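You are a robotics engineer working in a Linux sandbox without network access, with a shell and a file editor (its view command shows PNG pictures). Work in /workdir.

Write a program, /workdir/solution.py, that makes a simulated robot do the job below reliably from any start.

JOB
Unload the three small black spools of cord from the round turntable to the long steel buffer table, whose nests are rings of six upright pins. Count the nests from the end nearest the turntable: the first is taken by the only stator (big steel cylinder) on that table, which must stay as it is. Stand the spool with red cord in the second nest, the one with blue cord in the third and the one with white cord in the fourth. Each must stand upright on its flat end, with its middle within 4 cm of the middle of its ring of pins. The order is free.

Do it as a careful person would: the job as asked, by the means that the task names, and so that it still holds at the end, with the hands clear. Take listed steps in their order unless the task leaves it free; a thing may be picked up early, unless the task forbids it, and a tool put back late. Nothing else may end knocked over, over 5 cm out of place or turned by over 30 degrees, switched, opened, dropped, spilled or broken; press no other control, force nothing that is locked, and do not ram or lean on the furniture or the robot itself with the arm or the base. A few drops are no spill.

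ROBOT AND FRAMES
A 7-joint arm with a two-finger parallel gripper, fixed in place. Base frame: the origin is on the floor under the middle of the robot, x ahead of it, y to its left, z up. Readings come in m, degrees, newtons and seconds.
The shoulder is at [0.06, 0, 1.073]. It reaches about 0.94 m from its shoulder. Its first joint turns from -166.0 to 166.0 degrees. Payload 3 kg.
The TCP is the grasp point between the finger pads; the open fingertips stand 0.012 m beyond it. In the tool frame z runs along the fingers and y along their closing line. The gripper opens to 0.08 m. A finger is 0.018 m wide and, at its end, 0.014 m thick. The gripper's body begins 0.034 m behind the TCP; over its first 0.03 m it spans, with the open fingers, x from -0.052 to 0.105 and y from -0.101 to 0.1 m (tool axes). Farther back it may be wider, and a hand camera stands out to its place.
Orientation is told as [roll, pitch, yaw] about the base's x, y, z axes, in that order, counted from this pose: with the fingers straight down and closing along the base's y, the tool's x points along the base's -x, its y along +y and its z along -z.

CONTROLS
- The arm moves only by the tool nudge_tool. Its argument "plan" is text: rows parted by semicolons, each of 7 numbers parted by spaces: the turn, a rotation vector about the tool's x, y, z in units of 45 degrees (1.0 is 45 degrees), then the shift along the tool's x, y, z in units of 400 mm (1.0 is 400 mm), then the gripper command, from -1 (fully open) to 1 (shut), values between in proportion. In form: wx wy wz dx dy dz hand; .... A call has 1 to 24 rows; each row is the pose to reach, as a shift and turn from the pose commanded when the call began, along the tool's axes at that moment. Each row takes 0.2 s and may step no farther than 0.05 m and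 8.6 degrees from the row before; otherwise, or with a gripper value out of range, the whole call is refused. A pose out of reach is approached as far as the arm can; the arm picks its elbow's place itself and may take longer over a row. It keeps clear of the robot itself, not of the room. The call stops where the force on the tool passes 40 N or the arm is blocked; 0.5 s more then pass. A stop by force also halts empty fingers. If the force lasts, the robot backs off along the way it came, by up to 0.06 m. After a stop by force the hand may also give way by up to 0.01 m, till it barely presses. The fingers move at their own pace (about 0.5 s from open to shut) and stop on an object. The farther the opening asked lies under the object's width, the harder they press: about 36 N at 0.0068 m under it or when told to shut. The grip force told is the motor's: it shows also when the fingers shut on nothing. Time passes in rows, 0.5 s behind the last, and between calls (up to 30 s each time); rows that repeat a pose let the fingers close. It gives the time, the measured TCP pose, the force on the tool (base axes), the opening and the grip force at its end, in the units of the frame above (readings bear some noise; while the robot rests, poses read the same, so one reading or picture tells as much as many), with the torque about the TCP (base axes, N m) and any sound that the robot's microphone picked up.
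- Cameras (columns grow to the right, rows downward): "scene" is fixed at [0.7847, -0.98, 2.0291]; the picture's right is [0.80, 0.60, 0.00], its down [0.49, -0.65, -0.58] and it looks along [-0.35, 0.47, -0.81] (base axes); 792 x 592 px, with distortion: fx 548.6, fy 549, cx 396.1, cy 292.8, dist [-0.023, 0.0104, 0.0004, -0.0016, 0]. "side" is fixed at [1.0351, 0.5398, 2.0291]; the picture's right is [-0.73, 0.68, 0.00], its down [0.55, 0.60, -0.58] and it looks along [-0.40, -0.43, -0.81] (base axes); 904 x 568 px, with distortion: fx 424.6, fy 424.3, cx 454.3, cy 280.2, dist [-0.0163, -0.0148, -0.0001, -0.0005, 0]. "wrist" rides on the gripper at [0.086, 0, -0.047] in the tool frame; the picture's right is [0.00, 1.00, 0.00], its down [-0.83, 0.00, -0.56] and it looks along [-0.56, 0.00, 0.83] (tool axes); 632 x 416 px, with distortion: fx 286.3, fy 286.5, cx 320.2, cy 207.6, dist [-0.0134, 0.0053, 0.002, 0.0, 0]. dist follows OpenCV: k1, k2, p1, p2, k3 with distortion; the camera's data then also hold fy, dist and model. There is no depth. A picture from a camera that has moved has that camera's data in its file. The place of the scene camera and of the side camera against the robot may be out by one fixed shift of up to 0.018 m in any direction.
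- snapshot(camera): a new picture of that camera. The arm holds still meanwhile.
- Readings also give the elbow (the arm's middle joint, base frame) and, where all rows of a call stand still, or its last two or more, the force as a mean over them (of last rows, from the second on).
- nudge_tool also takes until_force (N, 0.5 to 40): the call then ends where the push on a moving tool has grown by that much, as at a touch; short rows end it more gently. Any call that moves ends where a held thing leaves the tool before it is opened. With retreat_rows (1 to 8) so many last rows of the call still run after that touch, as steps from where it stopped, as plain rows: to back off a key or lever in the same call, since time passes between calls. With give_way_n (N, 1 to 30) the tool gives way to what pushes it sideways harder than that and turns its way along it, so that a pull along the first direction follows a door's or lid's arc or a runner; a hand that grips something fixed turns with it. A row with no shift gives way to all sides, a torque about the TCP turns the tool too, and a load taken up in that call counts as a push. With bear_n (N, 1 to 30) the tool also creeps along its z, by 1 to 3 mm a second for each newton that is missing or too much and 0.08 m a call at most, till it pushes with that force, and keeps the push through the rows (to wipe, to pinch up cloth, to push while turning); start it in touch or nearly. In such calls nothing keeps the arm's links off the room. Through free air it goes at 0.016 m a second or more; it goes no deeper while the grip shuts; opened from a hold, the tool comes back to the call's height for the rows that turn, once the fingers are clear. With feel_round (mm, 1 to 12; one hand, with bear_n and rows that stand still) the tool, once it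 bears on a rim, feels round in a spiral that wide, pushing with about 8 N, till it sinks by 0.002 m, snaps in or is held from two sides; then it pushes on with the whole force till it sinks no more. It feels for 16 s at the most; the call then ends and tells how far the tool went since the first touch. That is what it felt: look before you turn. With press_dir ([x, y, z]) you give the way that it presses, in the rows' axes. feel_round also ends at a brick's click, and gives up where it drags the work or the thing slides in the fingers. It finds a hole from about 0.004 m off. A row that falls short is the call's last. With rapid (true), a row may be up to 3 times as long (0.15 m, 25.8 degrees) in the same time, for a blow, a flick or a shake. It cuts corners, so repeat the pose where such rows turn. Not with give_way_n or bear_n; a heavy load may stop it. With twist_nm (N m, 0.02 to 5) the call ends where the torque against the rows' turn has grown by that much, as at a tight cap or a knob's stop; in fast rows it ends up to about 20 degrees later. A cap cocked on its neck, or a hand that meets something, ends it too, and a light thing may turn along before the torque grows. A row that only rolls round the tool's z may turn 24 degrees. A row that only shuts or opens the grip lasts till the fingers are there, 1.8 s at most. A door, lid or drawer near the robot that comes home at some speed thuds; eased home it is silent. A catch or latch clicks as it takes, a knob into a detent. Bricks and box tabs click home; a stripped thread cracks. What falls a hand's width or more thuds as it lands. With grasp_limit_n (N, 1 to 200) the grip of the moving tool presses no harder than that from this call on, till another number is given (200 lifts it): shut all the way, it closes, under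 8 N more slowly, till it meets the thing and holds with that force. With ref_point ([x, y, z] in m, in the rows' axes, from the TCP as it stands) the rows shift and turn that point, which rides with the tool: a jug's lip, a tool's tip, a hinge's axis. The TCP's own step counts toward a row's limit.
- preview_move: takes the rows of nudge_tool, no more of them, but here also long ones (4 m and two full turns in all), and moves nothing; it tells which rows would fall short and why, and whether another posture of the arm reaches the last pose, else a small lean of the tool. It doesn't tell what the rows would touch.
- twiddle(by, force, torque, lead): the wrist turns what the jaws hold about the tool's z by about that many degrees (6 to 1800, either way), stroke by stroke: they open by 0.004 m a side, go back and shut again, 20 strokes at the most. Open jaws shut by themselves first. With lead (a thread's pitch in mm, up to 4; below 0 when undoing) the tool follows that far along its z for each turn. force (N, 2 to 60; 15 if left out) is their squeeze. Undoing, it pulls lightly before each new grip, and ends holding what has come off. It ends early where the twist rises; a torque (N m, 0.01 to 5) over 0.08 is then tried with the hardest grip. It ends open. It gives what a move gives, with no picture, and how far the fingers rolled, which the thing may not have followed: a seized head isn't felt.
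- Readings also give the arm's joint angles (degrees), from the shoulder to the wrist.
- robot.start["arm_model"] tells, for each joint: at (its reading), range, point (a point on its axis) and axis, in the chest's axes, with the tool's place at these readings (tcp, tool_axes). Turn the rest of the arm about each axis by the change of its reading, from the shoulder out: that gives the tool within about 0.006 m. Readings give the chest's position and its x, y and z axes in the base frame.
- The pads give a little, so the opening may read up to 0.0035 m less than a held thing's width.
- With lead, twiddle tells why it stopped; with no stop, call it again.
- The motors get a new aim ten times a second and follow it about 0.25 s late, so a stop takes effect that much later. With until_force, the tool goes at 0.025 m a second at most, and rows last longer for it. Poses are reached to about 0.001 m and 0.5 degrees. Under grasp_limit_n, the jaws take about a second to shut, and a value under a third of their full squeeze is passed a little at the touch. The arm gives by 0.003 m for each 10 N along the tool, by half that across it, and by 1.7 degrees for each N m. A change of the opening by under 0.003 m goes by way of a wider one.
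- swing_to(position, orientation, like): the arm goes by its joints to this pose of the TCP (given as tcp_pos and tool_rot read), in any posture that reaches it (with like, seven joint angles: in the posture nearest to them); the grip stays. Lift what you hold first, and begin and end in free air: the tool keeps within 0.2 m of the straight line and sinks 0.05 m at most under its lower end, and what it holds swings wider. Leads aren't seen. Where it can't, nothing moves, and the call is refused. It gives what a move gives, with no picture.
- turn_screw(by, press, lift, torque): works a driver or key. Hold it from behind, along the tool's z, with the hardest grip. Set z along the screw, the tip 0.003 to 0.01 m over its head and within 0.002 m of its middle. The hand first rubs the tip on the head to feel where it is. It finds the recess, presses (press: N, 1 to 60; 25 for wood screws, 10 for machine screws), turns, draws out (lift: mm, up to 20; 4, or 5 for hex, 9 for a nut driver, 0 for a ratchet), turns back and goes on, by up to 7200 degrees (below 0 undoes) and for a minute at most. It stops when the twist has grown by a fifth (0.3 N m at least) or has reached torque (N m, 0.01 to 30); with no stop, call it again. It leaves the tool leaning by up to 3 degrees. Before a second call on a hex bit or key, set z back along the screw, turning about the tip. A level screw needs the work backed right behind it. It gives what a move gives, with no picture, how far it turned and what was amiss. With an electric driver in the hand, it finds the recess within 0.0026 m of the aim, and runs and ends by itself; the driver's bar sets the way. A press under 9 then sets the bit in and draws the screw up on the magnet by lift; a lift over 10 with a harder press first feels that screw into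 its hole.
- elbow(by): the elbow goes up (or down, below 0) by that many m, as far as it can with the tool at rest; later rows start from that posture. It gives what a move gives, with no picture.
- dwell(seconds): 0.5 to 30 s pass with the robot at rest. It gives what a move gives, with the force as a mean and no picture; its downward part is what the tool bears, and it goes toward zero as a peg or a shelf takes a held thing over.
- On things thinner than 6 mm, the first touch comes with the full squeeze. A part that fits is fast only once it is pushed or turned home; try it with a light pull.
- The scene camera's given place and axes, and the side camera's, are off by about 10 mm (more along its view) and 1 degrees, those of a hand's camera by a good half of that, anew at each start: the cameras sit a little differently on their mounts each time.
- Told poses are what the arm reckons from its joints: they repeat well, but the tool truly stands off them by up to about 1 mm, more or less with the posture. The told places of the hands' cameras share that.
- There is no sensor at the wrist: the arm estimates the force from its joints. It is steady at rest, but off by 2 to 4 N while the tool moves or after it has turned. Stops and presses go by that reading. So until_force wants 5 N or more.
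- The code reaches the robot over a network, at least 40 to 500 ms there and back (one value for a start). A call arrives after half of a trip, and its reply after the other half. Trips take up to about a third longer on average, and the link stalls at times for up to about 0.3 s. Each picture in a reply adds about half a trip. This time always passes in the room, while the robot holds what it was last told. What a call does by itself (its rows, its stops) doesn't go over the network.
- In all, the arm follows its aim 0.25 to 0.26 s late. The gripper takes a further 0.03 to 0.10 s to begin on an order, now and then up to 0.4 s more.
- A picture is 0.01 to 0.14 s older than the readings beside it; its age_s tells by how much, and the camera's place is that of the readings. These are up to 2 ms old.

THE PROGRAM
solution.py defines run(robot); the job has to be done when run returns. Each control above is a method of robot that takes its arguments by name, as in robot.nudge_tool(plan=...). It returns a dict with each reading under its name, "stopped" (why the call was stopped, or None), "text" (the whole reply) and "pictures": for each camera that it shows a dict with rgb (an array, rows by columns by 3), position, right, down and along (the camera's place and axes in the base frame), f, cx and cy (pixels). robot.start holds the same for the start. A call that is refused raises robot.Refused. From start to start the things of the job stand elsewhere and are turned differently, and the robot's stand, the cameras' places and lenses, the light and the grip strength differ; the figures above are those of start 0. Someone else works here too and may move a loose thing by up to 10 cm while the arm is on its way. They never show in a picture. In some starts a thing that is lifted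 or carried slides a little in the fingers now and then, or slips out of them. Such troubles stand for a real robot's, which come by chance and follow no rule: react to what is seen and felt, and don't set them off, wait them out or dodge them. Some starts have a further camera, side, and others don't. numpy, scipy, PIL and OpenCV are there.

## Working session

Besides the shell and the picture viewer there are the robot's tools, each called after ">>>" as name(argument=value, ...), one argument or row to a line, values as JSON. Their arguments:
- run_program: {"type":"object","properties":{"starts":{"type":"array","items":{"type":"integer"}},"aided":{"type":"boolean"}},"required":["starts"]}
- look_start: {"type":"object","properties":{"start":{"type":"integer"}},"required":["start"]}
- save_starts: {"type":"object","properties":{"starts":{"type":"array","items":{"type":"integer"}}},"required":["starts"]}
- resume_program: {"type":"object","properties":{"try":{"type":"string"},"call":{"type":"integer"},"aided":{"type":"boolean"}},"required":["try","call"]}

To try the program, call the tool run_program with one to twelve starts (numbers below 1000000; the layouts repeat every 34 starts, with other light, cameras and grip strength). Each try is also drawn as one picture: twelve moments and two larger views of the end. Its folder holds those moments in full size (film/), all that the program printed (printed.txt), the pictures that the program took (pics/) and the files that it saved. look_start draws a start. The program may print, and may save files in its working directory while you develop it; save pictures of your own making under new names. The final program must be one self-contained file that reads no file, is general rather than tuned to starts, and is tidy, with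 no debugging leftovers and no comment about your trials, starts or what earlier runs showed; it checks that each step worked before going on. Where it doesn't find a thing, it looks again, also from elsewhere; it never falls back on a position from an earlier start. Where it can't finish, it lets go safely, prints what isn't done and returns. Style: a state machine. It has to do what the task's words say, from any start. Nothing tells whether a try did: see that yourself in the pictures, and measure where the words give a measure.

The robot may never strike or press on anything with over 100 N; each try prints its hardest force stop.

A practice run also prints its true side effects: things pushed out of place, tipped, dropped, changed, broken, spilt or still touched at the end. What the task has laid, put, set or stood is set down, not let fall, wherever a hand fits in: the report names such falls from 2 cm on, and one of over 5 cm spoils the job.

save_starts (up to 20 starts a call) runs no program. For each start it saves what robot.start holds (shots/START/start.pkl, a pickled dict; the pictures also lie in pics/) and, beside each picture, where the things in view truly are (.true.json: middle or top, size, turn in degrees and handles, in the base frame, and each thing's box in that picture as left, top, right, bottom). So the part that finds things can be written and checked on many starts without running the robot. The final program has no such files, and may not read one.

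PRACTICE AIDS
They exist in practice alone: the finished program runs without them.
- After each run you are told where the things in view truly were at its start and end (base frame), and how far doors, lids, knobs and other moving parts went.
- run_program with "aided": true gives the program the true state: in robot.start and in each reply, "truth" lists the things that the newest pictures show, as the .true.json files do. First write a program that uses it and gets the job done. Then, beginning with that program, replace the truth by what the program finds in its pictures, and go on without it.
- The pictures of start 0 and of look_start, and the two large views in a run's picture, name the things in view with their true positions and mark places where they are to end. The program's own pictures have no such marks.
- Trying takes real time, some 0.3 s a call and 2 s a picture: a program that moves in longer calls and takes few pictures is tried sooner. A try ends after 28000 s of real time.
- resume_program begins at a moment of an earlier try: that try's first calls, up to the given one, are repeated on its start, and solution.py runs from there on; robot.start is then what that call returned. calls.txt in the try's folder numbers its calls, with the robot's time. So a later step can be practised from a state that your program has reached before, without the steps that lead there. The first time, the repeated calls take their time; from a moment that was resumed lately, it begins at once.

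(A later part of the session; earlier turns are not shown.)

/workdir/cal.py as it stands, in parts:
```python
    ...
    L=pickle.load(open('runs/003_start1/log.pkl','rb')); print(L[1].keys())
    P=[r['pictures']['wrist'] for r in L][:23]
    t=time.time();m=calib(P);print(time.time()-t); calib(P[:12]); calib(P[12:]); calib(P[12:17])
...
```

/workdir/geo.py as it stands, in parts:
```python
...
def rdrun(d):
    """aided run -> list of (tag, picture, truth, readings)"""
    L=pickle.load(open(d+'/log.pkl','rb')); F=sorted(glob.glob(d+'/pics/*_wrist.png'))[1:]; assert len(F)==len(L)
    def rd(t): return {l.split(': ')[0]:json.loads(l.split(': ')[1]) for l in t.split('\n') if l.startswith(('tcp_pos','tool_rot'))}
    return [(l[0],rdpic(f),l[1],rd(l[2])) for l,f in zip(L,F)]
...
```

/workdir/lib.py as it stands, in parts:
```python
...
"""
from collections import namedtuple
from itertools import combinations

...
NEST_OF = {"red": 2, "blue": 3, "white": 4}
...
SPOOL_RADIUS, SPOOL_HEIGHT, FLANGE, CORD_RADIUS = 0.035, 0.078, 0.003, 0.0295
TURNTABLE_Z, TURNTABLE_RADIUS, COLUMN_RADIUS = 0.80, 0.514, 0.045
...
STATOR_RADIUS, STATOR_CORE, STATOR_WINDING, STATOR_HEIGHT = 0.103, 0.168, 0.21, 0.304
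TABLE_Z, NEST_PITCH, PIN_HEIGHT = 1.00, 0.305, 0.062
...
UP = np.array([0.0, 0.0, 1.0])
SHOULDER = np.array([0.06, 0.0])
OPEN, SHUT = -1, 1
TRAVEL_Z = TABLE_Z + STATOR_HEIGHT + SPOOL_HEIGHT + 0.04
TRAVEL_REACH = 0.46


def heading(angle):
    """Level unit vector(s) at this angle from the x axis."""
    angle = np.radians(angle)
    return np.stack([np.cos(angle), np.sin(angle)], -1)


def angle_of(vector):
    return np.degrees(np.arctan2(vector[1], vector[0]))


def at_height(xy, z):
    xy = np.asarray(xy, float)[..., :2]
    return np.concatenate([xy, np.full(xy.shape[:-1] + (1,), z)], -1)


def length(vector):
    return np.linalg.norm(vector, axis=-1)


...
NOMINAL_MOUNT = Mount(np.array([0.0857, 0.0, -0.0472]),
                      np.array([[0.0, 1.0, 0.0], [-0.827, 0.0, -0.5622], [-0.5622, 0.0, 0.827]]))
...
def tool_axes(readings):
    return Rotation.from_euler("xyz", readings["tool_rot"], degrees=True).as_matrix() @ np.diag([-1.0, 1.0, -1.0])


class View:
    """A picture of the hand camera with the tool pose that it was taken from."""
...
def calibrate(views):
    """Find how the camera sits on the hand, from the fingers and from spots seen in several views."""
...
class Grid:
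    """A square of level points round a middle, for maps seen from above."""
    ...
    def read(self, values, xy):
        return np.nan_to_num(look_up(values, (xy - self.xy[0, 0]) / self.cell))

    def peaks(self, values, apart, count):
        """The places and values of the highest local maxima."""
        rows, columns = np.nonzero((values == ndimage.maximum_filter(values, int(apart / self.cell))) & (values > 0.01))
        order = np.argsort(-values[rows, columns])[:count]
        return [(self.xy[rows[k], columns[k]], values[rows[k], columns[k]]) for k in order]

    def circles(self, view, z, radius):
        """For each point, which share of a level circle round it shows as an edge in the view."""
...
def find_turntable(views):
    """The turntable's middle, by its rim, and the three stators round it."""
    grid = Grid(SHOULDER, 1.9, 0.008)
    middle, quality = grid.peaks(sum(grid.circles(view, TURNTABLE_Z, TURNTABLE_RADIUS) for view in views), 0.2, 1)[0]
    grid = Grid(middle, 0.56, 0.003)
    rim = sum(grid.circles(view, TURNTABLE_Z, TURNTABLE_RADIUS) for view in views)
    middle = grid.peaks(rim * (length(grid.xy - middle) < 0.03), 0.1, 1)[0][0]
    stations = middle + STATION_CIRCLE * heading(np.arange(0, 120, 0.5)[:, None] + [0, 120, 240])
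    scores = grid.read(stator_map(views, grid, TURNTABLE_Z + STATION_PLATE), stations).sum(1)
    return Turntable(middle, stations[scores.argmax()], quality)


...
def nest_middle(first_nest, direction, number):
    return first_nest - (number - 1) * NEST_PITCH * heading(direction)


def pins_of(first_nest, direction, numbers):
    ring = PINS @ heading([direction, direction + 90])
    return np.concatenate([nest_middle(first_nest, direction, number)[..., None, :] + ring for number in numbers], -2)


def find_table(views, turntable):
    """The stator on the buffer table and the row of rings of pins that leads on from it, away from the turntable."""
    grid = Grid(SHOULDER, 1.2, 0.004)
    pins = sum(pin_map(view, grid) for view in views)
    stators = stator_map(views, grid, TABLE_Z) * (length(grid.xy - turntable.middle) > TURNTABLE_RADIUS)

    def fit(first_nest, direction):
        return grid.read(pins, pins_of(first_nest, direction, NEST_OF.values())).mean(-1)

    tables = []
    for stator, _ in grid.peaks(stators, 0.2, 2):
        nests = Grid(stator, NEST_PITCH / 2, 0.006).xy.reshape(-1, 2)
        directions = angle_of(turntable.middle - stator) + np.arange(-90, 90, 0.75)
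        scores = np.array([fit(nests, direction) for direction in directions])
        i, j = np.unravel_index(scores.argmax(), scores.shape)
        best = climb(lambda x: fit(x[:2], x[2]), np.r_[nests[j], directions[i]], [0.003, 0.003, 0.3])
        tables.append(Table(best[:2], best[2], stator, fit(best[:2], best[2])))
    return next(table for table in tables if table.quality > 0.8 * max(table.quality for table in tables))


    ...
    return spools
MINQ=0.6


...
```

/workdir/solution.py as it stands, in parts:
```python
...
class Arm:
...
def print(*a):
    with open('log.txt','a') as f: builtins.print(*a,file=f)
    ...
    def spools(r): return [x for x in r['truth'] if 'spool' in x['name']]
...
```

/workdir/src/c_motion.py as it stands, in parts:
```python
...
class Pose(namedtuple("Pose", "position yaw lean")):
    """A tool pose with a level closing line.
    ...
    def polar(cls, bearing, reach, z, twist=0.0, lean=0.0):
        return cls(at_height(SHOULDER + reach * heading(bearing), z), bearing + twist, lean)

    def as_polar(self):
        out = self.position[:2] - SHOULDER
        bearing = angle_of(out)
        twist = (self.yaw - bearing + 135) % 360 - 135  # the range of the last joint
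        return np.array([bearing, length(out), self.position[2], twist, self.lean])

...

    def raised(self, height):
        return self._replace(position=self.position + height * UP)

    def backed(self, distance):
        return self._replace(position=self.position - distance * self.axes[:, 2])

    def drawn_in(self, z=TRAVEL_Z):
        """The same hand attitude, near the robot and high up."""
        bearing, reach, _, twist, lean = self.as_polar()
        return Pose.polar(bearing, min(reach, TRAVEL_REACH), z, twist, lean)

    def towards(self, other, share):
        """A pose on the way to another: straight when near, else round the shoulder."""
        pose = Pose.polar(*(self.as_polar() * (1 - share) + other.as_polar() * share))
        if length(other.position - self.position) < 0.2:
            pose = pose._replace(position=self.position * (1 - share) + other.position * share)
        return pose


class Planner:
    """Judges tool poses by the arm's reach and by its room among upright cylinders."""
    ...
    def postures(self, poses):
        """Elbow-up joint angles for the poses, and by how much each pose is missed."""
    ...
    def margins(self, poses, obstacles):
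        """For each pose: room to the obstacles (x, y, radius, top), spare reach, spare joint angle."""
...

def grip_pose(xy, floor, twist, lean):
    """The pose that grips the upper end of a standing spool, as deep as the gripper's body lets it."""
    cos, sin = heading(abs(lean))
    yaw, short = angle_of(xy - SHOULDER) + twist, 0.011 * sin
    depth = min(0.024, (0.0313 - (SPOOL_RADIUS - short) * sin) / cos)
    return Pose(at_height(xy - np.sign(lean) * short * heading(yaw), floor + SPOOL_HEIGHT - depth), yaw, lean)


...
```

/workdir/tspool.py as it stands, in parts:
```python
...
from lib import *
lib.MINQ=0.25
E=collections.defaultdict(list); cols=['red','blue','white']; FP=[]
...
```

```bash
cd /workdir && python - <<'E'
s=open('src/c_motion.py').read()
i=s.index("def grip_pose(")
s=s[:i]+'''def grip_pose(spool, twist, lean):
    """The pose that grips a standing spool's cord under its top flange, as deep as the gripper's body lets it."""
    cos, sin = heading(abs(lean))
    yaw, short = angle_of(spool.xy - SHOULDER) + twist, 0.011 * sin
    depth = min(0.024, (0.0313 - (SPOOL_RADIUS - short) * sin) / cos)
    xy = spool.xy - np.sign(lean) * short * heading(yaw)
    return Pose(at_height(xy, spool.floor + SPOOL_HEIGHT - depth), yaw, lean)


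def over(grip):
    """The pose from which a gripping pose is approached."""
    return grip.backed(0.11).raised(0.04)


def way_in(grip):
    """Poses along the way from the travel height down to a gripping pose."""
    near = over(grip)
    return ([near.drawn_in().towards(near, share) for share in (0, 0.4, 0.6, 0.8, 1)]
            + [near.towards(grip, 0.5), grip.raised(LIFT), grip])


def plan_transfer(planner, source, target, obstacles):
    """Gripping poses of equal lean for a spool at two places, or None if there are none."""
    best, best_cost = None, np.inf
    facing_out, facing_in = np.arange(-90, 91, 15), np.arange(100, 201, 10)
    options = [(lean, facing_out, 0) for lean in (0, 10, 20)]
    options += [(-lean, facing_in, 180) for lean in (10, 20, 30, 35, 40, 45)]
    for lean, twists, straight in options:
        cost, grips = (lean / 45) ** 2 + straight / 900, []
        for spool in (source, target):
            if cost >= best_cost:
                break
            ways = [way_in(grip_pose(spool, twist, lean)) for twist in twists]
            costs = planner.costs(ways, obstacles) + 0.4 * ((twists - straight) / 90) ** 2
            cost += costs.min()
            grips.append(ways[costs.argmin()][-1])
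        if cost < best_cost:
            best, best_cost = grips, cost
    return best


def viewpoint(xy, floor, aside, nearer):
    """A pose at the travel height from which the camera sees the cord of a spool that stands at xy."""
    reach = length(xy - SHOULDER) - 0.7 * (TRAVEL_Z - floor)
    pose = Pose.polar(angle_of(xy - SHOULDER) + aside, np.clip(reach, 0.34, TRAVEL_REACH) + nearer, TRAVEL_Z)
    return pose._replace(yaw=angle_of(xy - pose.position[:2]))


# ---------------------------------------------------------------- moving

class Trouble(Exception):
    """A step didn't work out."""


class Arm:
    """Moves the tool to poses, keeps the latest readings and remembers the way back to free air."""

    def __init__(self, robot, planner):
        self.robot, self.planner = robot, planner
        self.readings = robot.start
        self.opening = WIDE_OPEN
        self.way_out = []

    @property
    def pose(self):
        _, pitch, yaw = self.readings["tool_rot"]
        return Pose(np.array(self.readings["tcp_pos"]), yaw, -pitch)

    @property
    def gap(self):
        return self.readings["finger_gap"]

    @property
    def holding(self):
        return self.opening == 0 and self.gap > CORD_RADIUS

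    def follow(self, poses, **options):
        """One call with a row for each pose. Returns why it was stopped, or None."""
        axes, rows = tool_axes(self.readings), []
        for pose in poses:
            turn = Rotation.from_matrix(axes.T @ pose.axes).as_rotvec(degrees=True) / 45
            shift = (pose.position - self.pose.position) @ axes / 0.4
            rows.append([*turn, *shift])
        return self.nudge(rows, **options)

    def nudge(self, rows, **options):
        hand = 1 - 2 * self.opening / WIDE_OPEN
        plan = "; ".join(" ".join(f"{value:.5f}" for value in (*row, hand)) for row in rows)
        self.readings = self.robot.nudge_tool(plan=plan, **options)
        return self.readings["stopped"]

    def confirm(self, goal):
        if self.readings["stopped"] or length(self.pose.position - goal.position) > 0.008:
            raise Trouble(self.readings["stopped"] or "the arm fell short of a pose")

    def move(self, goal, step=0.04, **options):
        """Go to a pose with a soft start and end."""
        start = self.pose
        probes = [start.towards(goal, share) for share in np.linspace(0, 1, 11)]
        count = 10 * max(max(length(b.position - a.position) / step, np.hypot(b.yaw - a.yaw, b.lean - a.lean) / 7)
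                         for a, b in zip(probes, probes[1:]))
        shares = np.cumsum([0.4] + [1.0] * int(count + 0.2) + [0.4])
        poses = [start.towards(goal, share) for share in shares / shares[-1]]
        while poses:
            batch, poses = poses[:MOST_ROWS], poses[MOST_ROWS:]
            self.follow(batch, **options)
            self.confirm(batch[-1])

    def enter(self, goal, step=0.04):
        """Go to a pose among the equipment, from where withdraw leads back."""
        self.way_out.append((self.pose, step))
        self.move(goal, step)

    def withdraw(self, keep=0):
        """Go back the way that was entered, but for its first legs, if so many are to be kept."""
        while len(self.way_out) > keep:
            self.move(*self.way_out[-1])
            self.way_out.pop()

    def swing(self, goal):
        """Withdraw, and go round the shoulder through free air, elbow up."""
        self.withdraw()
        start = self.pose
        legs = 1 + int(abs(goal.as_polar()[0] - start.as_polar()[0]) / 85)
        for leg in range(1, legs + 1):
            pose = start.towards(goal, leg / legs)
            like = np.degrees(self.planner.postures([pose])[0][0])
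            try:
                self.readings = self.robot.swing_to(
                    position=pose.position.tolist(), like=like.tolist(),
                    orientation=[0.0, float(-pose.lean), float((pose.yaw + 180) % 360 - 180)])
            except self.robot.Refused:
                self.move(pose)
            self.confirm(pose)

    def set_opening(self, opening):
        self.opening = min(opening, WIDE_OPEN)
        self.nudge([[0] * 6] * 4)

    def lower_to_touch(self, z):
        """Sink slowly, to this height at the lowest. Returns whether something was touched."""
        start = self.pose
        drops = np.linspace(0, z - start.position[2], MOST_ROWS + 1)[1:]
        return bool(self.follow([start.raised(drop) for drop in drops], until_force=TOUCH_FORCE))


'''
open('src/c_motion.py','w').write(s)
s=open('src/a_head.py').read()
s=s.replace("OPEN, SHUT = -1, 1\n","WIDE_OPEN, MOST_ROWS, TOUCH_FORCE = 0.08, 24, 6\n").replace("TRAVEL_REACH = 0.46\n","""TRAVEL_REACH = 0.46
LIFT = 0.03  # a spool rises and sinks upright over this height
NEST_TOLERANCE = 0.022  # leaves room for the error of the survey within the 4 cm allowed
LEAST_QUALITY = 0.6  # of a thing found in pictures
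""")
open('src/a_head.py','w').write(s)
s=open('src/b_vision.py').read()
s=s.replace("MINQ=0.6\n","\n").replace("MINQ","LEAST_QUALITY")
open('src/b_vision.py','w').write(s)
E
sed -i 's/lib.MINQ/lib.LEAST_QUALITY/' tspool.py
cat > src/d_job.py <<'E'
# ---------------------------------------------------------------- the job

# Rounds of poses (bearing, reach, height, twist, lean) from which the cell is surveyed.
SURVEY_ROUNDS = (
    ((-95, 0.42, 1.42, 25, -10), (-65, 0.36, 1.42, 0, 0), (-40, 0.46, 1.42, -25, -15), (-25, 0.36, 1.46, 15, 0),
     (20, 0.36, 1.46, -35, 0), (40, 0.42, 1.42, 25, 0), (80, 0.42, 1.42, -25, 0)),
    ((115, 0.42, 1.46, -20, 0), (60, 0.36, 1.5, 0, 5), (10, 0.46, 1.46, 30, 0), (-15, 0.46, 1.46, -20, -10),
     (-55, 0.5, 1.42, 0, -20), (-85, 0.36, 1.46, 20, 0), (-125, 0.42, 1.42, 30, 0)))


class Job:
    """The state machine: each state is a method that does one step, checks it and returns the next state."""

    MOST_VISITS, MOST_TROUBLES = 20, 6

    def __init__(self, robot):
        self.robot = robot
        self.planner = Planner(robot.start)
        self.arm = Arm(robot, self.planner)
        self.mount = NOMINAL_MOUNT
        self.turntable = self.table = None
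        self.spools = {}  # by colour, as last seen
        self.source = self.target = None  # the spool at hand: where it stood, and where it is to stand
        self.pick = self.place = None  # its gripping poses there

    def run(self):
        state, visits = self.survey, Counter()
        while state:
            visits[state] += 1
            try:
                state = state()
            except (Trouble, self.robot.Refused) as trouble:
                print(f"{state.__name__}: {trouble}")
                state = self.report if state == self.give_up else self.recover
            if visits[state] >= (self.MOST_TROUBLES if state == self.recover else self.MOST_VISITS):
                state = self.give_up

    # ---- states

    def survey(self):
        """Find the camera's mount, the turntable and the buffer table."""
        self.arm.move(self.arm.pose.raised(TRAVEL_Z - self.arm.pose.position[2]))
        views = []
        for poses in SURVEY_ROUNDS:
            views += [self.look_from(Pose.polar(*pose)) for pose in poses]
            self.mount = calibrate(views)
            for view in views:
                view.mount = self.mount
            self.turntable = find_turntable(views)
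            self.table = self.turntable and find_table(views, self.turntable)
            if self.table:
                return self.search
        print("The turntable and the buffer table were not both found.")
        return self.give_up

    def search(self):
        """Find all spools anew: first where they were last seen, then elsewhere and from other sides."""
        turntable = (self.turntable.middle, TURNTABLE_RADIUS, TURNTABLE_Z)
        nests = [(self.nest(colour), NEST_PITCH * 0.6, TABLE_Z) for colour in NEST_OF]
        unloaded = sum(spool.floor == TABLE_Z for spool in self.spools.values()) == len(NEST_OF)
        areas = nests + [turntable] if unloaded else [turntable] + nests
        self.spools = {}
        for (aside, nearer), (middle, radius, floor) in product(((0, 0), (-25, 0.05), (25, 0.05), (10, 0.15)), areas):
            view = self.look_from(viewpoint(middle, floor, aside, nearer))
            for spool in find_spools(view, middle, radius, floor):
                if spool.colour and spool.quality >= self.spools.get(spool.colour, spool).quality:
                    self.spools[spool.colour] = spool
            if sum(spool.quality > 0.75 for spool in self.spools.values()) == len(NEST_OF):
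                break
        return self.choose if self.undone() else self.report

    def choose(self):
        """Take the next spool that isn't in its nest and has a clear way there."""
        if not self.undone():
            return self.search
        for colour in self.undone():
            if colour in self.spools:
                self.source = self.spools[colour]
                self.target = self.source._replace(xy=self.nest(colour), floor=TABLE_Z)
                grips = plan_transfer(self.planner, self.source, self.target, self.obstacles())
                if grips:
                    self.pick, self.place = grips
                    return self.approach
        print("No further spool is in sight and in reach.")
        return self.give_up

    def approach(self):
        """Bring the open fingers down round the spool, aiming anew on the way."""
        self.arm.swing(over(self.pick).drawn_in())
        self.arm.enter(over(self.pick))
        if not self.aim(0.02):
            return self.search
        if np.isinf(self.planner.costs([way_in(self.pick)], self.obstacles())[0]):
            return self.choose
        self.arm.way_out.append((over(self.pick), 0.03))
        for share in (0.45, 0.68):
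            self.arm.move(over(self.pick).towards(self.pick, share), 0.03)
            if not self.aim(0.005):
                return self.search
        self.arm.move(self.pick, 0.005, until_force=2 * TOUCH_FORCE)
        return self.grasp

    def grasp(self):
        """Shut the fingers on the cord, so that the top flange can't slip through them, and lift."""
        self.arm.set_opening(0)
        if self.arm.gap > CORD_RADIUS + SPOOL_RADIUS:
            self.arm.set_opening(WIDE_OPEN)
            self.arm.lower_to_touch(self.pick.position[2] - 0.002)
            self.arm.set_opening(0)
        self.confirm_hold()
        self.arm.move(self.pick.raised(LIFT), 0.015)
        return self.carry

    def carry(self):
        self.arm.withdraw()
        self.confirm_hold()
        self.arm.swing(over(self.place).drawn_in())
        self.confirm_hold()
        self.arm.enter(over(self.place))
        self.arm.enter(self.place.raised(LIFT), 0.02)
        return self.set_down

    def set_down(self):
        """Lower the spool till it stands; it may have slid down in the fingers, but only as far as its flange."""
        level = self.place.position[2]
        for _ in range(3):
            touched = self.arm.lower_to_touch(level - 0.012)
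            self.confirm_hold()
            if touched and self.arm.pose.position[2] < level + 0.02:
                return self.release
        raise Trouble("the spool didn't come to stand at the height of its place")

    def release(self):
        """Loosen the grip, take the pads down from under the flange, and only then open."""
        self.arm.set_opening(self.arm.gap + 0.006)
        self.arm.lower_to_touch(self.place.position[2] - 0.001)
        self.arm.set_opening(WIDE_OPEN)
        return self.leave

    def leave(self):
        """Draw the hand off, with the spool midway between the fingers, and see where the spool stands."""
        seen = self.look_for(self.target, 0.02)
        if seen:
            across = self.place.axes[:, 1]
            offset = (seen.xy - self.arm.pose.position[:2]) @ across[:2]
            if abs(offset) > 0.003:
                self.arm.move(self.arm.pose.shifted(offset * across), 0.005)
        self.arm.move(self.arm.pose.backed(0.045).raised(0.005), 0.01)
        self.arm.withdraw(keep=1)
        seen = self.look_for(self.target, 0.05)
        if not seen:
            return self.search
        self.spools[seen.colour] = seen
        return self.choose

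    def recover(self):
        """After a trouble: put a held spool back, else back out and look again."""
        if self.arm.holding:
            self.target, self.place = self.source, self.pick
            return self.carry
        self.arm.set_opening(WIDE_OPEN)
        self.arm.withdraw()
        return self.search if self.table else self.survey

    def give_up(self):
        """Stand a held spool on whatever is under it, and take the hand away."""
        if self.arm.holding:
            self.arm.way_out.append((self.arm.pose, 0.02))
            if not self.arm.lower_to_touch(TURNTABLE_Z):
                print("A spool is still in the hand: there is nothing under it to stand it on.")
                return self.report
        self.arm.set_opening(WIDE_OPEN)
        self.arm.withdraw()
        return self.report

    def report(self):
        for colour in self.undone():
            print(f"Not done: the {colour} spool was not seen standing in nest {NEST_OF[colour]}.")
        if not self.undone():
            print("Done: all three spools stand in their nests.")

    # ---- what the states share

    def nest(self, colour):
        return nest_middle(self.table.first_nest, self.table.direction, NEST_OF[colour])

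    def undone(self):
        return [colour for colour in NEST_OF
                if colour not in self.spools or length(self.spools[colour].xy - self.nest(colour)) > NEST_TOLERANCE]

    def obstacles(self):
        """Upright cylinders (x, y, radius, top) round everything but the spool at hand."""
        table, turntable = self.table, self.turntable
        cylinders = [(*table.stator, 0.12, TABLE_Z + STATOR_HEIGHT), (*turntable.middle, COLUMN_RADIUS, 1.6),
                     (*turntable.middle, TURNTABLE_RADIUS, TURNTABLE_Z)]
        cylinders += [(*xy, radius, top) for xy in turntable.stators for radius, top in ((0.13, 0.96), (0.11, 1.11))]
        cylinders += [(*xy, 0.016, TABLE_Z + PIN_HEIGHT) for xy in pins_of(table.first_nest, table.direction, range(1, 6))]
        return cylinders + [(*spool.xy, SPOOL_RADIUS, spool.floor + SPOOL_HEIGHT)
                            for colour, spool in self.spools.items() if colour != self.source.colour]

    def look(self):
        return View(self.robot.snapshot(camera="wrist")["pictures"]["wrist"], self.arm.readings, self.mount)

    def look_from(self, pose):
        self.arm.swing(pose)
        return self.look()

    def look_for(self, spool, within):
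        """The spool as a new picture shows it, if it stands within this distance of its supposed place."""
        for seen in find_spools(self.look(), spool.xy, within, spool.floor):
            if length(seen.xy - spool.xy) < within and seen.colour in (None, spool.colour):
                return seen._replace(colour=spool.colour)
        return None

    def aim(self, within):
        """Correct the gripping pose by a new picture. Returns whether the spool is still there."""
        seen = self.look_for(self.source, within)
        if seen:
            self.source = self.spools[seen.colour] = seen
            self.pick = grip_pose(seen, *self.pick.as_polar()[3:])
        else:
            print(f"The {self.source.colour} spool is not where it was seen; looking again.")
        return bool(seen)

    def confirm_hold(self):
        if not self.arm.holding:
            raise Trouble(f"the {self.source.colour} spool is not in the hand")


def run(robot):
    Job(robot).run()
E
cat > src/y_debug.py <<'E'


# ---- DEBUG (development only)
import functools, time
def dbg(*a):
    with open('log.txt','a') as f: print(*a,file=f)
np.set_printoptions(precision=4,suppress=True,linewidth=250)
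def _wrap(name):
    f=getattr(Job,name)
    @functools.wraps(f)
    def g(self,*a,**k):
        dbg('==',name, *([self.source.colour,self.pick.as_polar(),self.place.as_polar(),np.array(self.planner.margins([self.pick,self.place],self.obstacles())).ravel()] if name=='approach' else []))
        if name=='search' and not self.spools: dbg(self.turntable,self.table,self.mount)
        if name=='report': dbg('FINAL',{c:(s.xy.round(4).tolist(),self.nest(c).round(4).tolist()) for c,s in self.spools.items()})
        return f(self,*a,**k)
    setattr(Job,name,g)
for _n in 'survey search choose approach grasp carry set_down release leave recover give_up report'.split(): _wrap(_n)
_fs=find_spools
def find_spools(*a):
    r=_fs(*a); dbg('   found',[(s.colour,s.xy.round(4).tolist(),round(float(s.quality),2)) for s in r]); return r
class _R:
    def __init__(s,r): s.r=r; s.start=r.start; s.Refused=r.Refused; s.n=0
    def __getattr__(s,name):
        def call(**k):
            s.n+=1
            try: r=getattr(s.r,name)(**k)
            except s.Refused as e: dbg('  ',s.n,name,'REFUSED',e); raise
            if 'tcp_pos' in r: dbg('  ',s.n,name[:5],r['time_s'],r['tcp_pos'],r['tool_rot'],'F',r['ft_force'],'gap',r['finger_gap'],r['grasp_force'],r['joint angles'],(r['stopped'] or '')[:70],[l for l in r['text'].split('\n') if 'sound' in l or 'heard' in l] or '')
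            else: dbg('  ',s.n,name)
            if 'truth' in r and 'tcp_pos' in r: dbg('        T',[(x['centre'],x['tilt']) for x in r['truth'] if 'spool' in x['name'] and length(np.array(x['centre'])-r['tcp_pos'])<.15])
            return r
        return call
def run(robot):
    Job(_R(robot)).run()
E
cat > mk.sh <<'E'
cd /workdir; cat src/a_head.py src/b_vision.py src/c_motion.py src/d_job.py > lib.py
if [ "$1" = final ]; then cp lib.py solution.py; else cat lib.py src/y_debug.py > solution.py; fi
python -c "import solution"
E
python - <<'E'
s=open('/workdir/src/a_head.py').read()
s=s.replace("import namedtuple","import Counter, namedtuple").replace("import combinations","import combinations, product"); open('/workdir/src/a_head.py','w').write(s)
s=open('/workdir/src/c_motion.py').read()
s=s.replace('''    def raised(self, height):
        return self._replace(position=self.position + height * UP)

    def backed(self, distance):
        return self._replace(position=self.position - distance * self.axes[:, 2])
''','''    def shifted(self, shift):
        return self._replace(position=self.position + shift)

    def raised(self, height):
        return self.shifted(height * UP)

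    def backed(self, distance):
        return self.shifted(-distance * self.axes[:, 2])
''').replace("def drawn_in(self, z=TRAVEL_Z):","def drawn_in(self):").replace("min(reach, TRAVEL_REACH), z,","min(reach, TRAVEL_REACH), TRAVEL_Z,")
open('/workdir/src/c_motion.py','w').write(s)
s=open('/workdir/src/b_vision.py').read()
s=s.replace('''    """The turntable's middle, by its rim, and the three stators round it."""
    grid = Grid(SHOULDER, 1.9, 0.008)
    middle, quality = grid.peaks(sum(grid.circles(view, TURNTABLE_Z, TURNTABLE_RADIUS) for view in views), 0.2, 1)[0]
''','''    """The turntable's middle, by its rim, and the three stators round it; None if it doesn't show."""
    grid = Grid(SHOULDER, 1.9, 0.008)
    middle, quality = grid.peaks(sum(grid.circles(view, TURNTABLE_Z, TURNTABLE_RADIUS) for view in views), 0.2, 1)[0]
    if quality < LEAST_QUALITY:
        return None
''').replace('''        rows, columns = np.nonzero((values == ndimage.maximum_filter(values, int(apart / self.cell))) & (values > 0.01))
''','''        rows, columns = np.nonzero(values == ndimage.maximum_filter(values, int(apart / self.cell)))
''').replace('''    return next(table for table in tables if table.quality > 0.8 * max(table.quality for table in tables))
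''','''    least = max(LEAST_QUALITY, *(0.8 * table.quality for table in tables))
    return next((table for table in tables if table.quality > least), None)
''')
open('/workdir/src/b_vision.py','w').write(s)
E
sh mk.sh
```

```text
(no output)
```

>>> run_program(
  starts=[3,10,11,0],
  aided=true,
)

```text
start 3: the program ran to its end; ended at 241 s after 120 calls; force stops 0; side effects: none; picture: runs/006_start3/film.png
truly, at the start (base frame, m): lacing cord spool middle [0.477, 0.577, 0.839], turned 80.0 degrees; buffer table second nest top [0.525, -0.298, 1.0], turned 45.0 degrees; lacing cord spool middle [0.216, 0.629, 0.839], turned 137.0 degrees; buffer table third nest top [0.309, -0.514, 1.0], turned 45.0 degrees; lacing cord spool middle [0.537, 0.734, 0.839], turned -79.0 degrees; buffer table fourth nest top [0.093, -0.73, 1.0], turned 45.0 degrees; stator middle [0.772, -0.146, 1.152], turned 176.0 degrees
truly, at the end (base frame, m): lacing cord spool middle [0.526, -0.287, 1.039], turned 54.0 degrees; buffer table second nest top [0.525, -0.298, 1.0], turned 45.0 degrees; lacing cord spool middle [0.311, -0.507, 1.039], turned -18.0 degrees; buffer table third nest top [0.309, -0.514, 1.0], turned 45.0 degrees; lacing cord spool middle [0.101, -0.723, 1.039], turned 118.0 degrees; buffer table fourth nest top [0.093, -0.73, 1.0], turned 45.0 degrees; stator middle [0.772, -0.146, 1.152], turned 176.0 degrees
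truly, parts that move: rotary table turns from 0 (shut) to 360 (open) degrees: 0 at the start, 0 to 0 on the way, 0 at the end
Done: all three spools stand in their nests.

start 10: the program ran to its end; ended at 668 s after 375 calls; force stops 0; side effects: none; picture: runs/006_start10/film.png
truly, at the start (base frame, m): lacing cord spool middle [0.359, 0.643, 0.839], turned -77.0 degrees; buffer table second nest top [0.454, -0.228, 1.0], turned 45.0 degrees; lacing cord spool middle [0.137, 0.804, 0.839], turned 101.0 degrees; buffer table third nest top [0.238, -0.443, 1.0], turned 45.0 degrees; lacing cord spool middle [0.432, 0.782, 0.839], turned -81.0 degrees; buffer table fourth nest top [0.022, -0.659, 1.0], turned 45.0 degrees; stator middle [0.669, -0.012, 1.152], turned 33.0 degrees
truly, at the end (base frame, m): lacing cord spool middle [0.459, -0.221, 1.039], turned -171.0 degrees; buffer table second nest top [0.454, -0.228, 1.0], turned 45.0 degrees; lacing cord spool middle [0.238, -0.436, 1.039], turned -104.0 degrees; buffer table third nest top [0.238, -0.443, 1.0], turned 45.0 degrees; lacing cord spool middle [0.432, 0.782, 0.839], turned -81.0 degrees; buffer table fourth nest top [0.022, -0.659, 1.0], turned 45.0 degrees; stator middle [0.669, -0.012, 1.152], turned 33.0 degrees
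truly, parts that move: rotary table turns from 0 (shut) to 360 (open) degrees: 0 at the start, 0 to 0 on the way, -0 at the end
The white spool is not where it was seen; looking again.
The white spool is not where it was seen; looking again.
The white spool is not where it was seen; looking again.
The white spool is not where it was seen; looking again.
The white spool is not where it was seen; looking again.
The white spool is not where it was seen; looking again.
The white spool is not where it was seen; looking again.
The white spool is not where it was seen; looking again.
The white spool is not where it was seen; looking again.
The white spool is not where it was seen; looking again.
The white spool is not where it was seen; looking again.
The white spool is not where it was seen; looking again.
The white spool is not where it was seen; looking again.
The white spool is not where it was seen; looking again.
The white spool is not where it was seen; looking again.
The white spool is not where it was seen; looking again.
The white spool is not where it was seen; looking again.
The white spool is not where it was seen; looking again.
Not done: the white spool was not seen standing in nest 4.

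start 11: the program ran to its end; ended at 310 s after 142 calls; force stops 0; side effects: none; picture: runs/006_start11/film.png
truly, at the start (base frame, m): lacing cord spool middle [0.451, 0.399, 0.839], turned 157.0 degrees; buffer table second nest top [0.454, -0.369, 1.0], turned 45.0 degrees; lacing cord spool middle [0.206, 0.499, 0.839], turned -32.0 degrees; buffer table third nest top [0.238, -0.585, 1.0], turned 45.0 degrees; lacing cord spool middle [0.481, 0.653, 0.839], turned 4.0 degrees; buffer table fourth nest top [0.023, -0.8, 1.0], turned 45.0 degrees; stator middle [0.669, -0.153, 1.152], turned 33.0 degrees
truly, at the end (base frame, m): lacing cord spool middle [0.454, -0.361, 1.039], turned 84.0 degrees; buffer table second nest top [0.454, -0.369, 1.0], turned 45.0 degrees; lacing cord spool middle [0.24, -0.577, 1.039], turned -134.0 degrees; buffer table third nest top [0.238, -0.585, 1.0], turned 45.0 degrees; lacing cord spool middle [0.473, 0.647, 0.839], turned -45.0 degrees; buffer table fourth nest top [0.023, -0.8, 1.0], turned 45.0 degrees; stator middle [0.669, -0.153, 1.152], turned 33.0 degrees
truly, parts that move: rotary table turns from 0 (shut) to 360 (open) degrees: 0 at the start, 0 to 0 on the way, -0 at the end
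set_down: the spool didn't come to stand at the height of its place
set_down: the spool didn't come to stand at the height of its place
set_down: the spool didn't come to stand at the height of its place
set_down: the spool didn't come to stand at the height of its place
set_down: the spool didn't come to stand at the height of its place
set_down: the spool didn't come to stand at the height of its place
set_down: the spool didn't come to stand at the height of its place
Not done: the white spool was not seen standing in nest 4.

start 0: the program ran to its end; ended at 287 s after 132 calls; force stops 0; side effects: none; picture: runs/006_start0/film.png
truly, at the start (base frame, m): lacing cord spool middle [0.682, 0.352, 0.839], turned 71.0 degrees; buffer table second nest top [0.666, -0.44, 1.0], turned 45.0 degrees; lacing cord spool middle [0.545, 0.468, 0.839], turned 67.0 degrees; buffer table third nest top [0.45, -0.656, 1.0], turned 45.0 degrees; lacing cord spool middle [0.728, 0.588, 0.839], turned 52.0 degrees; buffer table fourth nest top [0.235, -0.871, 1.0], turned 45.0 degrees; stator middle [0.841, -0.296, 1.152], turned 138.0 degrees
truly, at the end (base frame, m): lacing cord spool middle [0.662, -0.436, 1.039], turned 5.0 degrees; buffer table second nest top [0.666, -0.44, 1.0], turned 45.0 degrees; lacing cord spool middle [0.445, -0.65, 1.039], turned -36.0 degrees; buffer table third nest top [0.45, -0.656, 1.0], turned 45.0 degrees; lacing cord spool middle [0.229, -0.864, 1.039], turned -37.0 degrees; buffer table fourth nest top [0.235, -0.871, 1.0], turned 45.0 degrees; stator middle [0.841, -0.296, 1.152], turned 138.0 degrees
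truly, parts that move: rotary table turns from 0 (shut) to 360 (open) degrees: 0 at the start, 0 to 0 on the way, -0 at the end
The white spool is not where it was seen; looking again.
The white spool is not where it was seen; looking again.
Done: all three spools stand in their nests.
```

```bash
cd /workdir && grep -n -A22 -m1 'approach white' runs/006_start10/log.txt | cut -c1-260; echo; grep -n -A62 -m1 'approach white' runs/006_start11/log.txt | cut -c1-260; echo;  grep -n -A50 -m1 'approach white' runs/006_start0/log.txt | grep -E 'found|snap|==' | cut -c1-260
```

```text
150:== approach white [ 64.6568   0.858    0.8589 159.8744 -30.    ] [-92.694    0.6492   1.0589 139.688  -30.    ] [ 0.0383  0.0253  0.0306  0.202  36.1928 58.7637]
151-   68 nudge 123.5 [0.2472, -0.416, 1.4214] [-0.1, 10.0, 72.3] F [1.2, 1.9, 0.5] gap 0.08 0.0 [-55.3, -12.3, -5.5, 81.2, -8.6, 103.9, -135.6]  
152-        T []
153-   69 swing 126.3 [0.5184, 0.001, 1.4219] [0.1, 20.1, 148.2] F [1.4, 0.7, -2.5] gap 0.08 0.0 [5.9, -19.2, -0.2, 91.8, -12.2, 91.3, -144.5]  
154-        T []
155-   70 swing 128.9 [0.2468, 0.4206, 1.4218] [0.1, 30.1, -135.4] F [2.6, 0.5, -0.3] gap 0.08 0.1 [71.4, -26.5, -0.1, 103.2, -13.6, 76.4, -153.2]  
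156-        T []
157-   71 nudge 132.4 [0.3876, 0.7364, 0.994] [0.1, 30.0, -135.5] F [1.2, 1.6, -0.6] gap 0.08 0.0 [68.6, 39.0, -2.1, 82.4, -19.0, 32.1, -143.4]  
158-        T []
159-   72 snapshot
160-   found [(None, [0.4327, 0.7818], 1.0)]
161-   73 nudge 133.9 [0.407, 0.7565, 0.933] [0.0, 30.1, -135.5] F [1.9, 1.0, -0.7] gap 0.08 0.1 [67.3, 49.2, -1.6, 73.9, -19.5, 30.2, -143.3]  
162-        T [([0.432, 0.782, 0.839], 0)]
163-   74 snapshot
164-   found [(None, [0.433, 0.782], 1.0)]
165-   75 nudge 135.2 [0.4161, 0.7658, 0.9025] [-0.3, 29.7, -135.7] F [1.8, 0.2, -2.2] gap 0.08 0.0 [67.6, 54.8, -2.7, 68.6, -16.9, 29.9, -145.1]  
166-        T [([0.432, 0.782, 0.839], 0)]
167-   76 snapshot
168-   found []
169-== search
170-   77 nudge 136.9 [0.3883, 0.7396, 0.9936] [0.1, 30.1, -136.0] F [2.0, 1.8, -0.5] gap 0.08 0.0 [68.8, 39.7, -2.2, 81.2, -19.0, 32.7, -142.9]  
171-        T []
172-   78 nudge 140.7 [0.2485, 0.4203, 1.422] [-0.1, 30.2, -135.6] F [2.3, 1.9, -1.2] gap 0.08 0.2 [71.4, -26.6, -0.3, 103.2, -13.5, 76.2, -153.3]  

150:== approach white [ 57.3336   0.7738   0.8561 129.7866 -20.    ] [-92.6735   0.7897   1.0561 169.9526 -20.    ] [ 0.0374  0.0275  0.0716  0.0653 49.1462 42.1547]
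151-   68 nudge 138.9 [0.196, -0.4392, 1.4229] [-0.2, -0.1, -27.9] F [-3.1, -1.3, -1.8] gap 0.0799 0.0 [-58.6, -4.8, -12.8, 70.0, -1.2, 114.5, -44.0]  
152-        T []
153-   69 swing 141.7 [0.5171, -0.0527, 1.4223] [0.1, 9.8, 79.8] F [0.4, -1.5, -0.2] gap 0.0799 0.0 [-5.3, -3.9, 3.6, 69.5, -10.5, 115.6, -85.9]  
154-        T []
155-   70 swing 144.6 [0.2924, 0.3969, 1.4224] [0.4, 20.1, -172.7] F [-0.4, -0.9, 4.0] gap 0.0799 0.0 [68.4, -15.1, -0.3, 86.5, -18.0, 98.4, -123.3]  
156-        T []
157-   71 nudge 148.4 [0.4402, 0.6488, 1.0005] [-0.4, 19.9, -173.0] F [-0.1, 1.2, 1.3] gap 0.0799 0.0 [65.1, 34.4, -3.3, 83.3, -18.2, 51.9, -114.5]  
158-        T []
159-   72 snapshot
160-   found [(None, [0.4817, 0.6538], 1.0)]
161-   73 nudge 150.4 [0.4577, 0.6514, 0.9348] [0.3, 20.0, -172.8] F [-2.5, -1.1, 0.6] gap 0.0799 0.1 [63.8, 41.1, -3.3, 81.9, -19.5, 47.1, -113.5]  
162-        T [([0.481, 0.653, 0.839], 0)]
163-   74 snapshot
164-   found [(None, [0.4821, 0.654], 0.9)]
165-   75 nudge 152.2 [0.4664, 0.6518, 0.9022] [-0.2, 20.0, -173.5] F [-1.7, 0.0, 3.1] gap 0.0799 0.1 [63.0, 44.5, -3.3, 81.0, -19.8, 44.2, -112.6]  
166-        T [([0.481, 0.653, 0.839], 0)]
167-   76 snapshot
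168-   found [(None, [0.482, 0.6537], 0.98)]
169-   77 nudge 155.6 [0.478, 0.6527, 0.8558] [-0.2, 20.0, -173.5] F [3.5, -0.5, -0.8] gap 0.0799 0.1 [63.3, 50.2, -5.1, 78.3, -18.5, 40.9, -113.1]  
170-        T [([0.481, 0.653, 0.839], 0)]
171-== grasp
172-   78 nudge 157.4 [0.4779, 0.6527, 0.8559] [-0.2, 20.0, -173.5] F [2.8, -0.3, -0.1] gap 0.0576 24.7 [63.4, 50.2, -5.1, 78.3, -18.5, 41.0, -113.1]  
173-        T [([0.481, 0.653, 0.839], 0)]
174-   79 nudge 158.9 [0.4785, 0.6533, 0.8864] [-0.1, 19.9, -173.5] F [2.6, -0.9, -3.5] gap 0.0576 24.9 [63.0, 47.5, -4.5, 78.4, -18.5, 43.6, -114.0]  
175-        T [([0.481, 0.653, 0.869], 0)]
176-== carry
177-   80 nudge 160.9 [0.4394, 0.6499, 0.999] [0.5, 20.2, -173.2] F [2.8, 0.8, -4.6] gap 0.0576 24.7 [64.9, 34.9, -2.6, 82.5, -19.4, 53.1, -113.4]  
178-        T [([0.442, 0.649, 0.982], 1)]
179-   81 nudge 164.6 [0.2947, 0.3945, 1.4213] [0.0, 19.9, -172.4] F [3.2, -0.5, -2.4] gap 0.0576 24.3 [67.1, -15.6, 0.1, 87.2, -17.1, 97.7, -124.3]  
180-        T [([0.299, 0.394, 1.392], 20)]
181-   82 swing 167.8 [0.5006, -0.1306, 1.4217] [0.0, 20.1, 132.3] F [1.9, 0.8, -2.1] gap 0.0576 24.1 [-9.7, -19.3, -1.1, 92.0, -12.3, 90.9, -145.0]  
182-        T [([0.503, -0.134, 1.393], 20)]
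183-   83 swing 170.9 [0.0423, -0.4593, 1.4219] [-0.1, 19.9, 77.4] F [1.2, -0.5, -4.2] gap 0.0576 24.5 [-85.4, -21.1, -3.5, 94.3, -5.8, 87.3, -167.1]  
184-        T [([0.041, -0.463, 1.393], 20)]
185-   84 nudge 173.9 [0.0304, -0.7531, 1.1997] [0.1, 20.2, 77.1] F [2.0, 0.9, -2.1] gap 0.0576 24.6 [-87.8, 25.5, -4.9, 70.6, -2.0, 64.2, -168.3]  
186-        T [([0.029, -0.757, 1.171], 21)]
187-   85 nudge 176.3 [0.0234, -0.7891, 1.0859] [0.1, 20.0, 77.5] F [1.2, 0.0, -4.6] gap 0.0576 24.4 [-88.6, 34.4, -4.8, 73.2, -1.1, 52.9, -169.1]  
188-        T [([0.022, -0.793, 1.058], 20)]
189-== set_down
190-   86 nudge 178.8 [0.0235, -0.7879, 1.0768] [0.1, 20.0, 77.6] F [0.4, -1.0, 1.8] gap 0.0576 24.3 [-88.5, 34.4, -4.8, 74.5, -1.2, 51.6, -169.0] stopped in row 9: the force on the tool changed by as much as was aske 
191-        T [([0.022, -0.792, 1.049], 20)]
192-   87 nudge 180.4 [0.0234, -0.7877, 1.0767] [0.1, 20.0, 77.6] F [0.6, 1.5, 1.6] gap 0.0576 24.5 [-88.5, 34.4, -4.8, 74.5, -1.2, 51.6, -169.0] stopped in row 5: the force on the tool changed by as much as was aske 
193-        T [([0.022, -0.792, 1.049], 20)]
194-   88 nudge 182.5 [0.0227, -0.7876, 1.0768] [-0.4, 20.0, 77.4] F [0.7, -0.6, -1.5] gap 0.0576 24.0 [-88.8, 34.2, -4.6, 74.9, -0.7, 51.2, -169.3] stopped in row 6: the force on the tool changed by as much as was aske 
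195-        T [([0.022, -0.792, 1.049], 20)]
196-== recover
197-== carry
198-   89 nudge 184.8 [0.0317, -0.7538, 1.1995] [0.1, 20.0, 77.0] F [0.3, -1.3, -3.7] gap 0.0576 24.4 [-87.4, 25.8, -5.3, 70.1, -1.8, 64.5, -168.3]  
199-        T [([0.03, -0.758, 1.171], 20)]
200-   90 nudge 187.8 [0.0416, -0.4591, 1.4215] [-0.1, 19.8, 77.4] F [0.3, -0.5, -3.2] gap 0.0576 24.5 [-84.7, -21.2, -4.1, 94.4, -6.1, 87.4, -166.9]  
201-        T [([0.041, -0.462, 1.392], 20)]
202-   91 swing 190.9 [0.501, -0.1291, 1.422] [0.1, 19.9, 131.9] F [-0.3, -1.9, -1.4] gap 0.0576 24.3 [-10.0, -19.0, -0.7, 91.6, -12.2, 91.4, -144.6]  
203-        T [([0.503, -0.132, 1.393], 20)]
204-   92 swing 194.1 [0.2921, 0.3972, 1.422] [0.0, 19.8, -173.5] F [1.3, -0.6, -2.4] gap 0.0576 24.6 [68.2, -15.0, -0.3, 86.3, -17.6, 98.5, -122.7]  
205-        T [([0.296, 0.397, 1.393], 20)]
206-   93 nudge 197.9 [0.4428, 0.6489, 0.9999] [0.0, 20.4, -173.6] F [0.6, -0.6, -0.4] gap 0.0569 22.6 [65.1, 34.8, -3.3, 82.6, -18.9, 52.5, -113.6]  
207-        T [([0.441, 0.648, 0.969], 20)]
208-   94 nudge 200.3 [0.4784, 0.6535, 0.8858] [-0.2, 19.9, -173.6] F [-1.0, -0.7, -0.5] gap 0.0569 22.9 [61.8, 47.5, -2.8, 78.3, -20.0, 43.8, -113.0]  
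209-        T [([0.476, 0.653, 0.855], 20)]
210-== set_down
211-   95 nudge 202.6 [0.4782, 0.653, 0.8791] [0.2, 19.6, -173.5] F [-0.8, -0.7, 0.0] gap 0.0569 22.8 [62.9, 48.3, -4.3, 77.9, -18.3, 43.8, -113.9] stopped in row 8: the force on the tool changed by as much as was aske 
212-        T [([0.476, 0.652, 0.848], 19)]

146:== approach white [ 41.4113   0.8837   0.861  149.7478 -45.    ] [-78.9057   0.8736   1.061  180.     -45.    ] [ 0.0259  0.0175  0.0166  0.0506 30.0927 28.9878]
155-   70 snapshot
156-   found [(None, [0.7299, 0.5892], 0.88)]
159-   72 snapshot
160-   found [(None, [0.7298, 0.5887], 0.72)]
163-   74 snapshot
164-   found []
165-== search
172-   78 snapshot
173-   found [('white', [0.73, 0.5854], 1.0)]
176-   80 snapshot
177-   found [('red', [0.6598, -0.4368], 0.87)]
180-   82 snapshot
181-   found [('blue', [0.4439, -0.6491], 0.87)]
182-== choose
183-== approach white [ 41.3966   0.8829   0.861  149.7476 -45.    ] [-78.9057   0.8736   1.061  180.     -45.    ] [ 0.026   0.0175  0.0172  0.0506 30.3548 28.9878]
186-   84 swing_to REFUSED it found no way there; nothing moved
191-   87 snapshot
192-   found [(None, [0.7299, 0.5885], 0.95)]
195-   89 snapshot
196-   found [(None, [0.7296, 0.589], 0.68)]
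```

```bash
cd /workdir && python - <<'E'
import geo,glob,numpy as np,cv2
ims=[];rows=[]
for d in sorted(glob.glob('runs/00[45]*')):
    for tag,p,tr,r in geo.rdrun(d):
        if tag.startswith('held'):
            tcp,R=geo.pose(r); s=min([x for x in tr if 'spool' in x['name']],key=lambda x:np.linalg.norm(np.array(x['centre'])-tcp))
            rows.append((round(-r['tool_rot'][1]),s['tilt'],(np.array(s['centre'])-tcp)@R,p))
for r in rows:
    if r[1]>1: print(r[0],r[1],r[2],r[3]['file'])
print(s)
import collections; print(collections.Counter(r[0] for r in rows))
sel=sorted(rows,key=lambda r:-r[1])[:4]
for l in (-45,-40,-35,-30,-20,0,20): sel+=[r for r in rows if r[0]==l and r[1]<2][:1]
for r in sel:
    im=(255*(r[3]['rgb'][...,::-1]/255.)**.7).astype(np.uint8); im=cv2.resize(im,(480,330)); cv2.putText(im,'lean %d tilt %d'%r[:2],(3,14),0,.5,(0,255,255)); ims.append(im)
for f in ('runs/006_start10/pics/076_wrist.png','runs/006_start0/pics/074_wrist.png'): ims.append(cv2.resize(cv2.imread(f),(480,330)))
ims=ims[-12:] if len(ims)>12 else ims
while len(ims)<12: ims.append(ims[0]*0)
cv2.imwrite('v/ov.png',np.vstack([np.hstack(ims[k:k+4]) for k in (0,4,8)]))
E
```

```text
-45 6 [-0.0307  0.0037  0.0226] runs/004_start4/pics/096_wrist.png
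-35 3 [-0.0112 -0.0007  0.022 ] runs/005_start3/pics/102_wrist.png
{'name': 'lacing cord spool', 'centre': [0.03, -0.552, 1.183], 'size': [0.07, 0.07, 0.078], 'yaw': 39.0, 'tilt': 0, 'foot_top_z': [1.144, 1.223]}
Counter({0: 22, -20: 10, -45: 5, -30: 5, -10: 4, 20: 3, 10: 3, -40: 1, -35: 1})[ WARN:0@4.863] global loadsave.cpp:275 findDecoder imread_('runs/006_start10/pics/076_wrist.png'): can't open/read file: check file path/integrity
Traceback (most recent call last):
  File "<stdin>", line 16, in <module>
cv2.error: OpenCV(4.12.0) /io/opencv/modules/imgproc/src/resize.cpp:4208: error: (-215:Assertion failed) !ssize.empty() in function 'resize'
```

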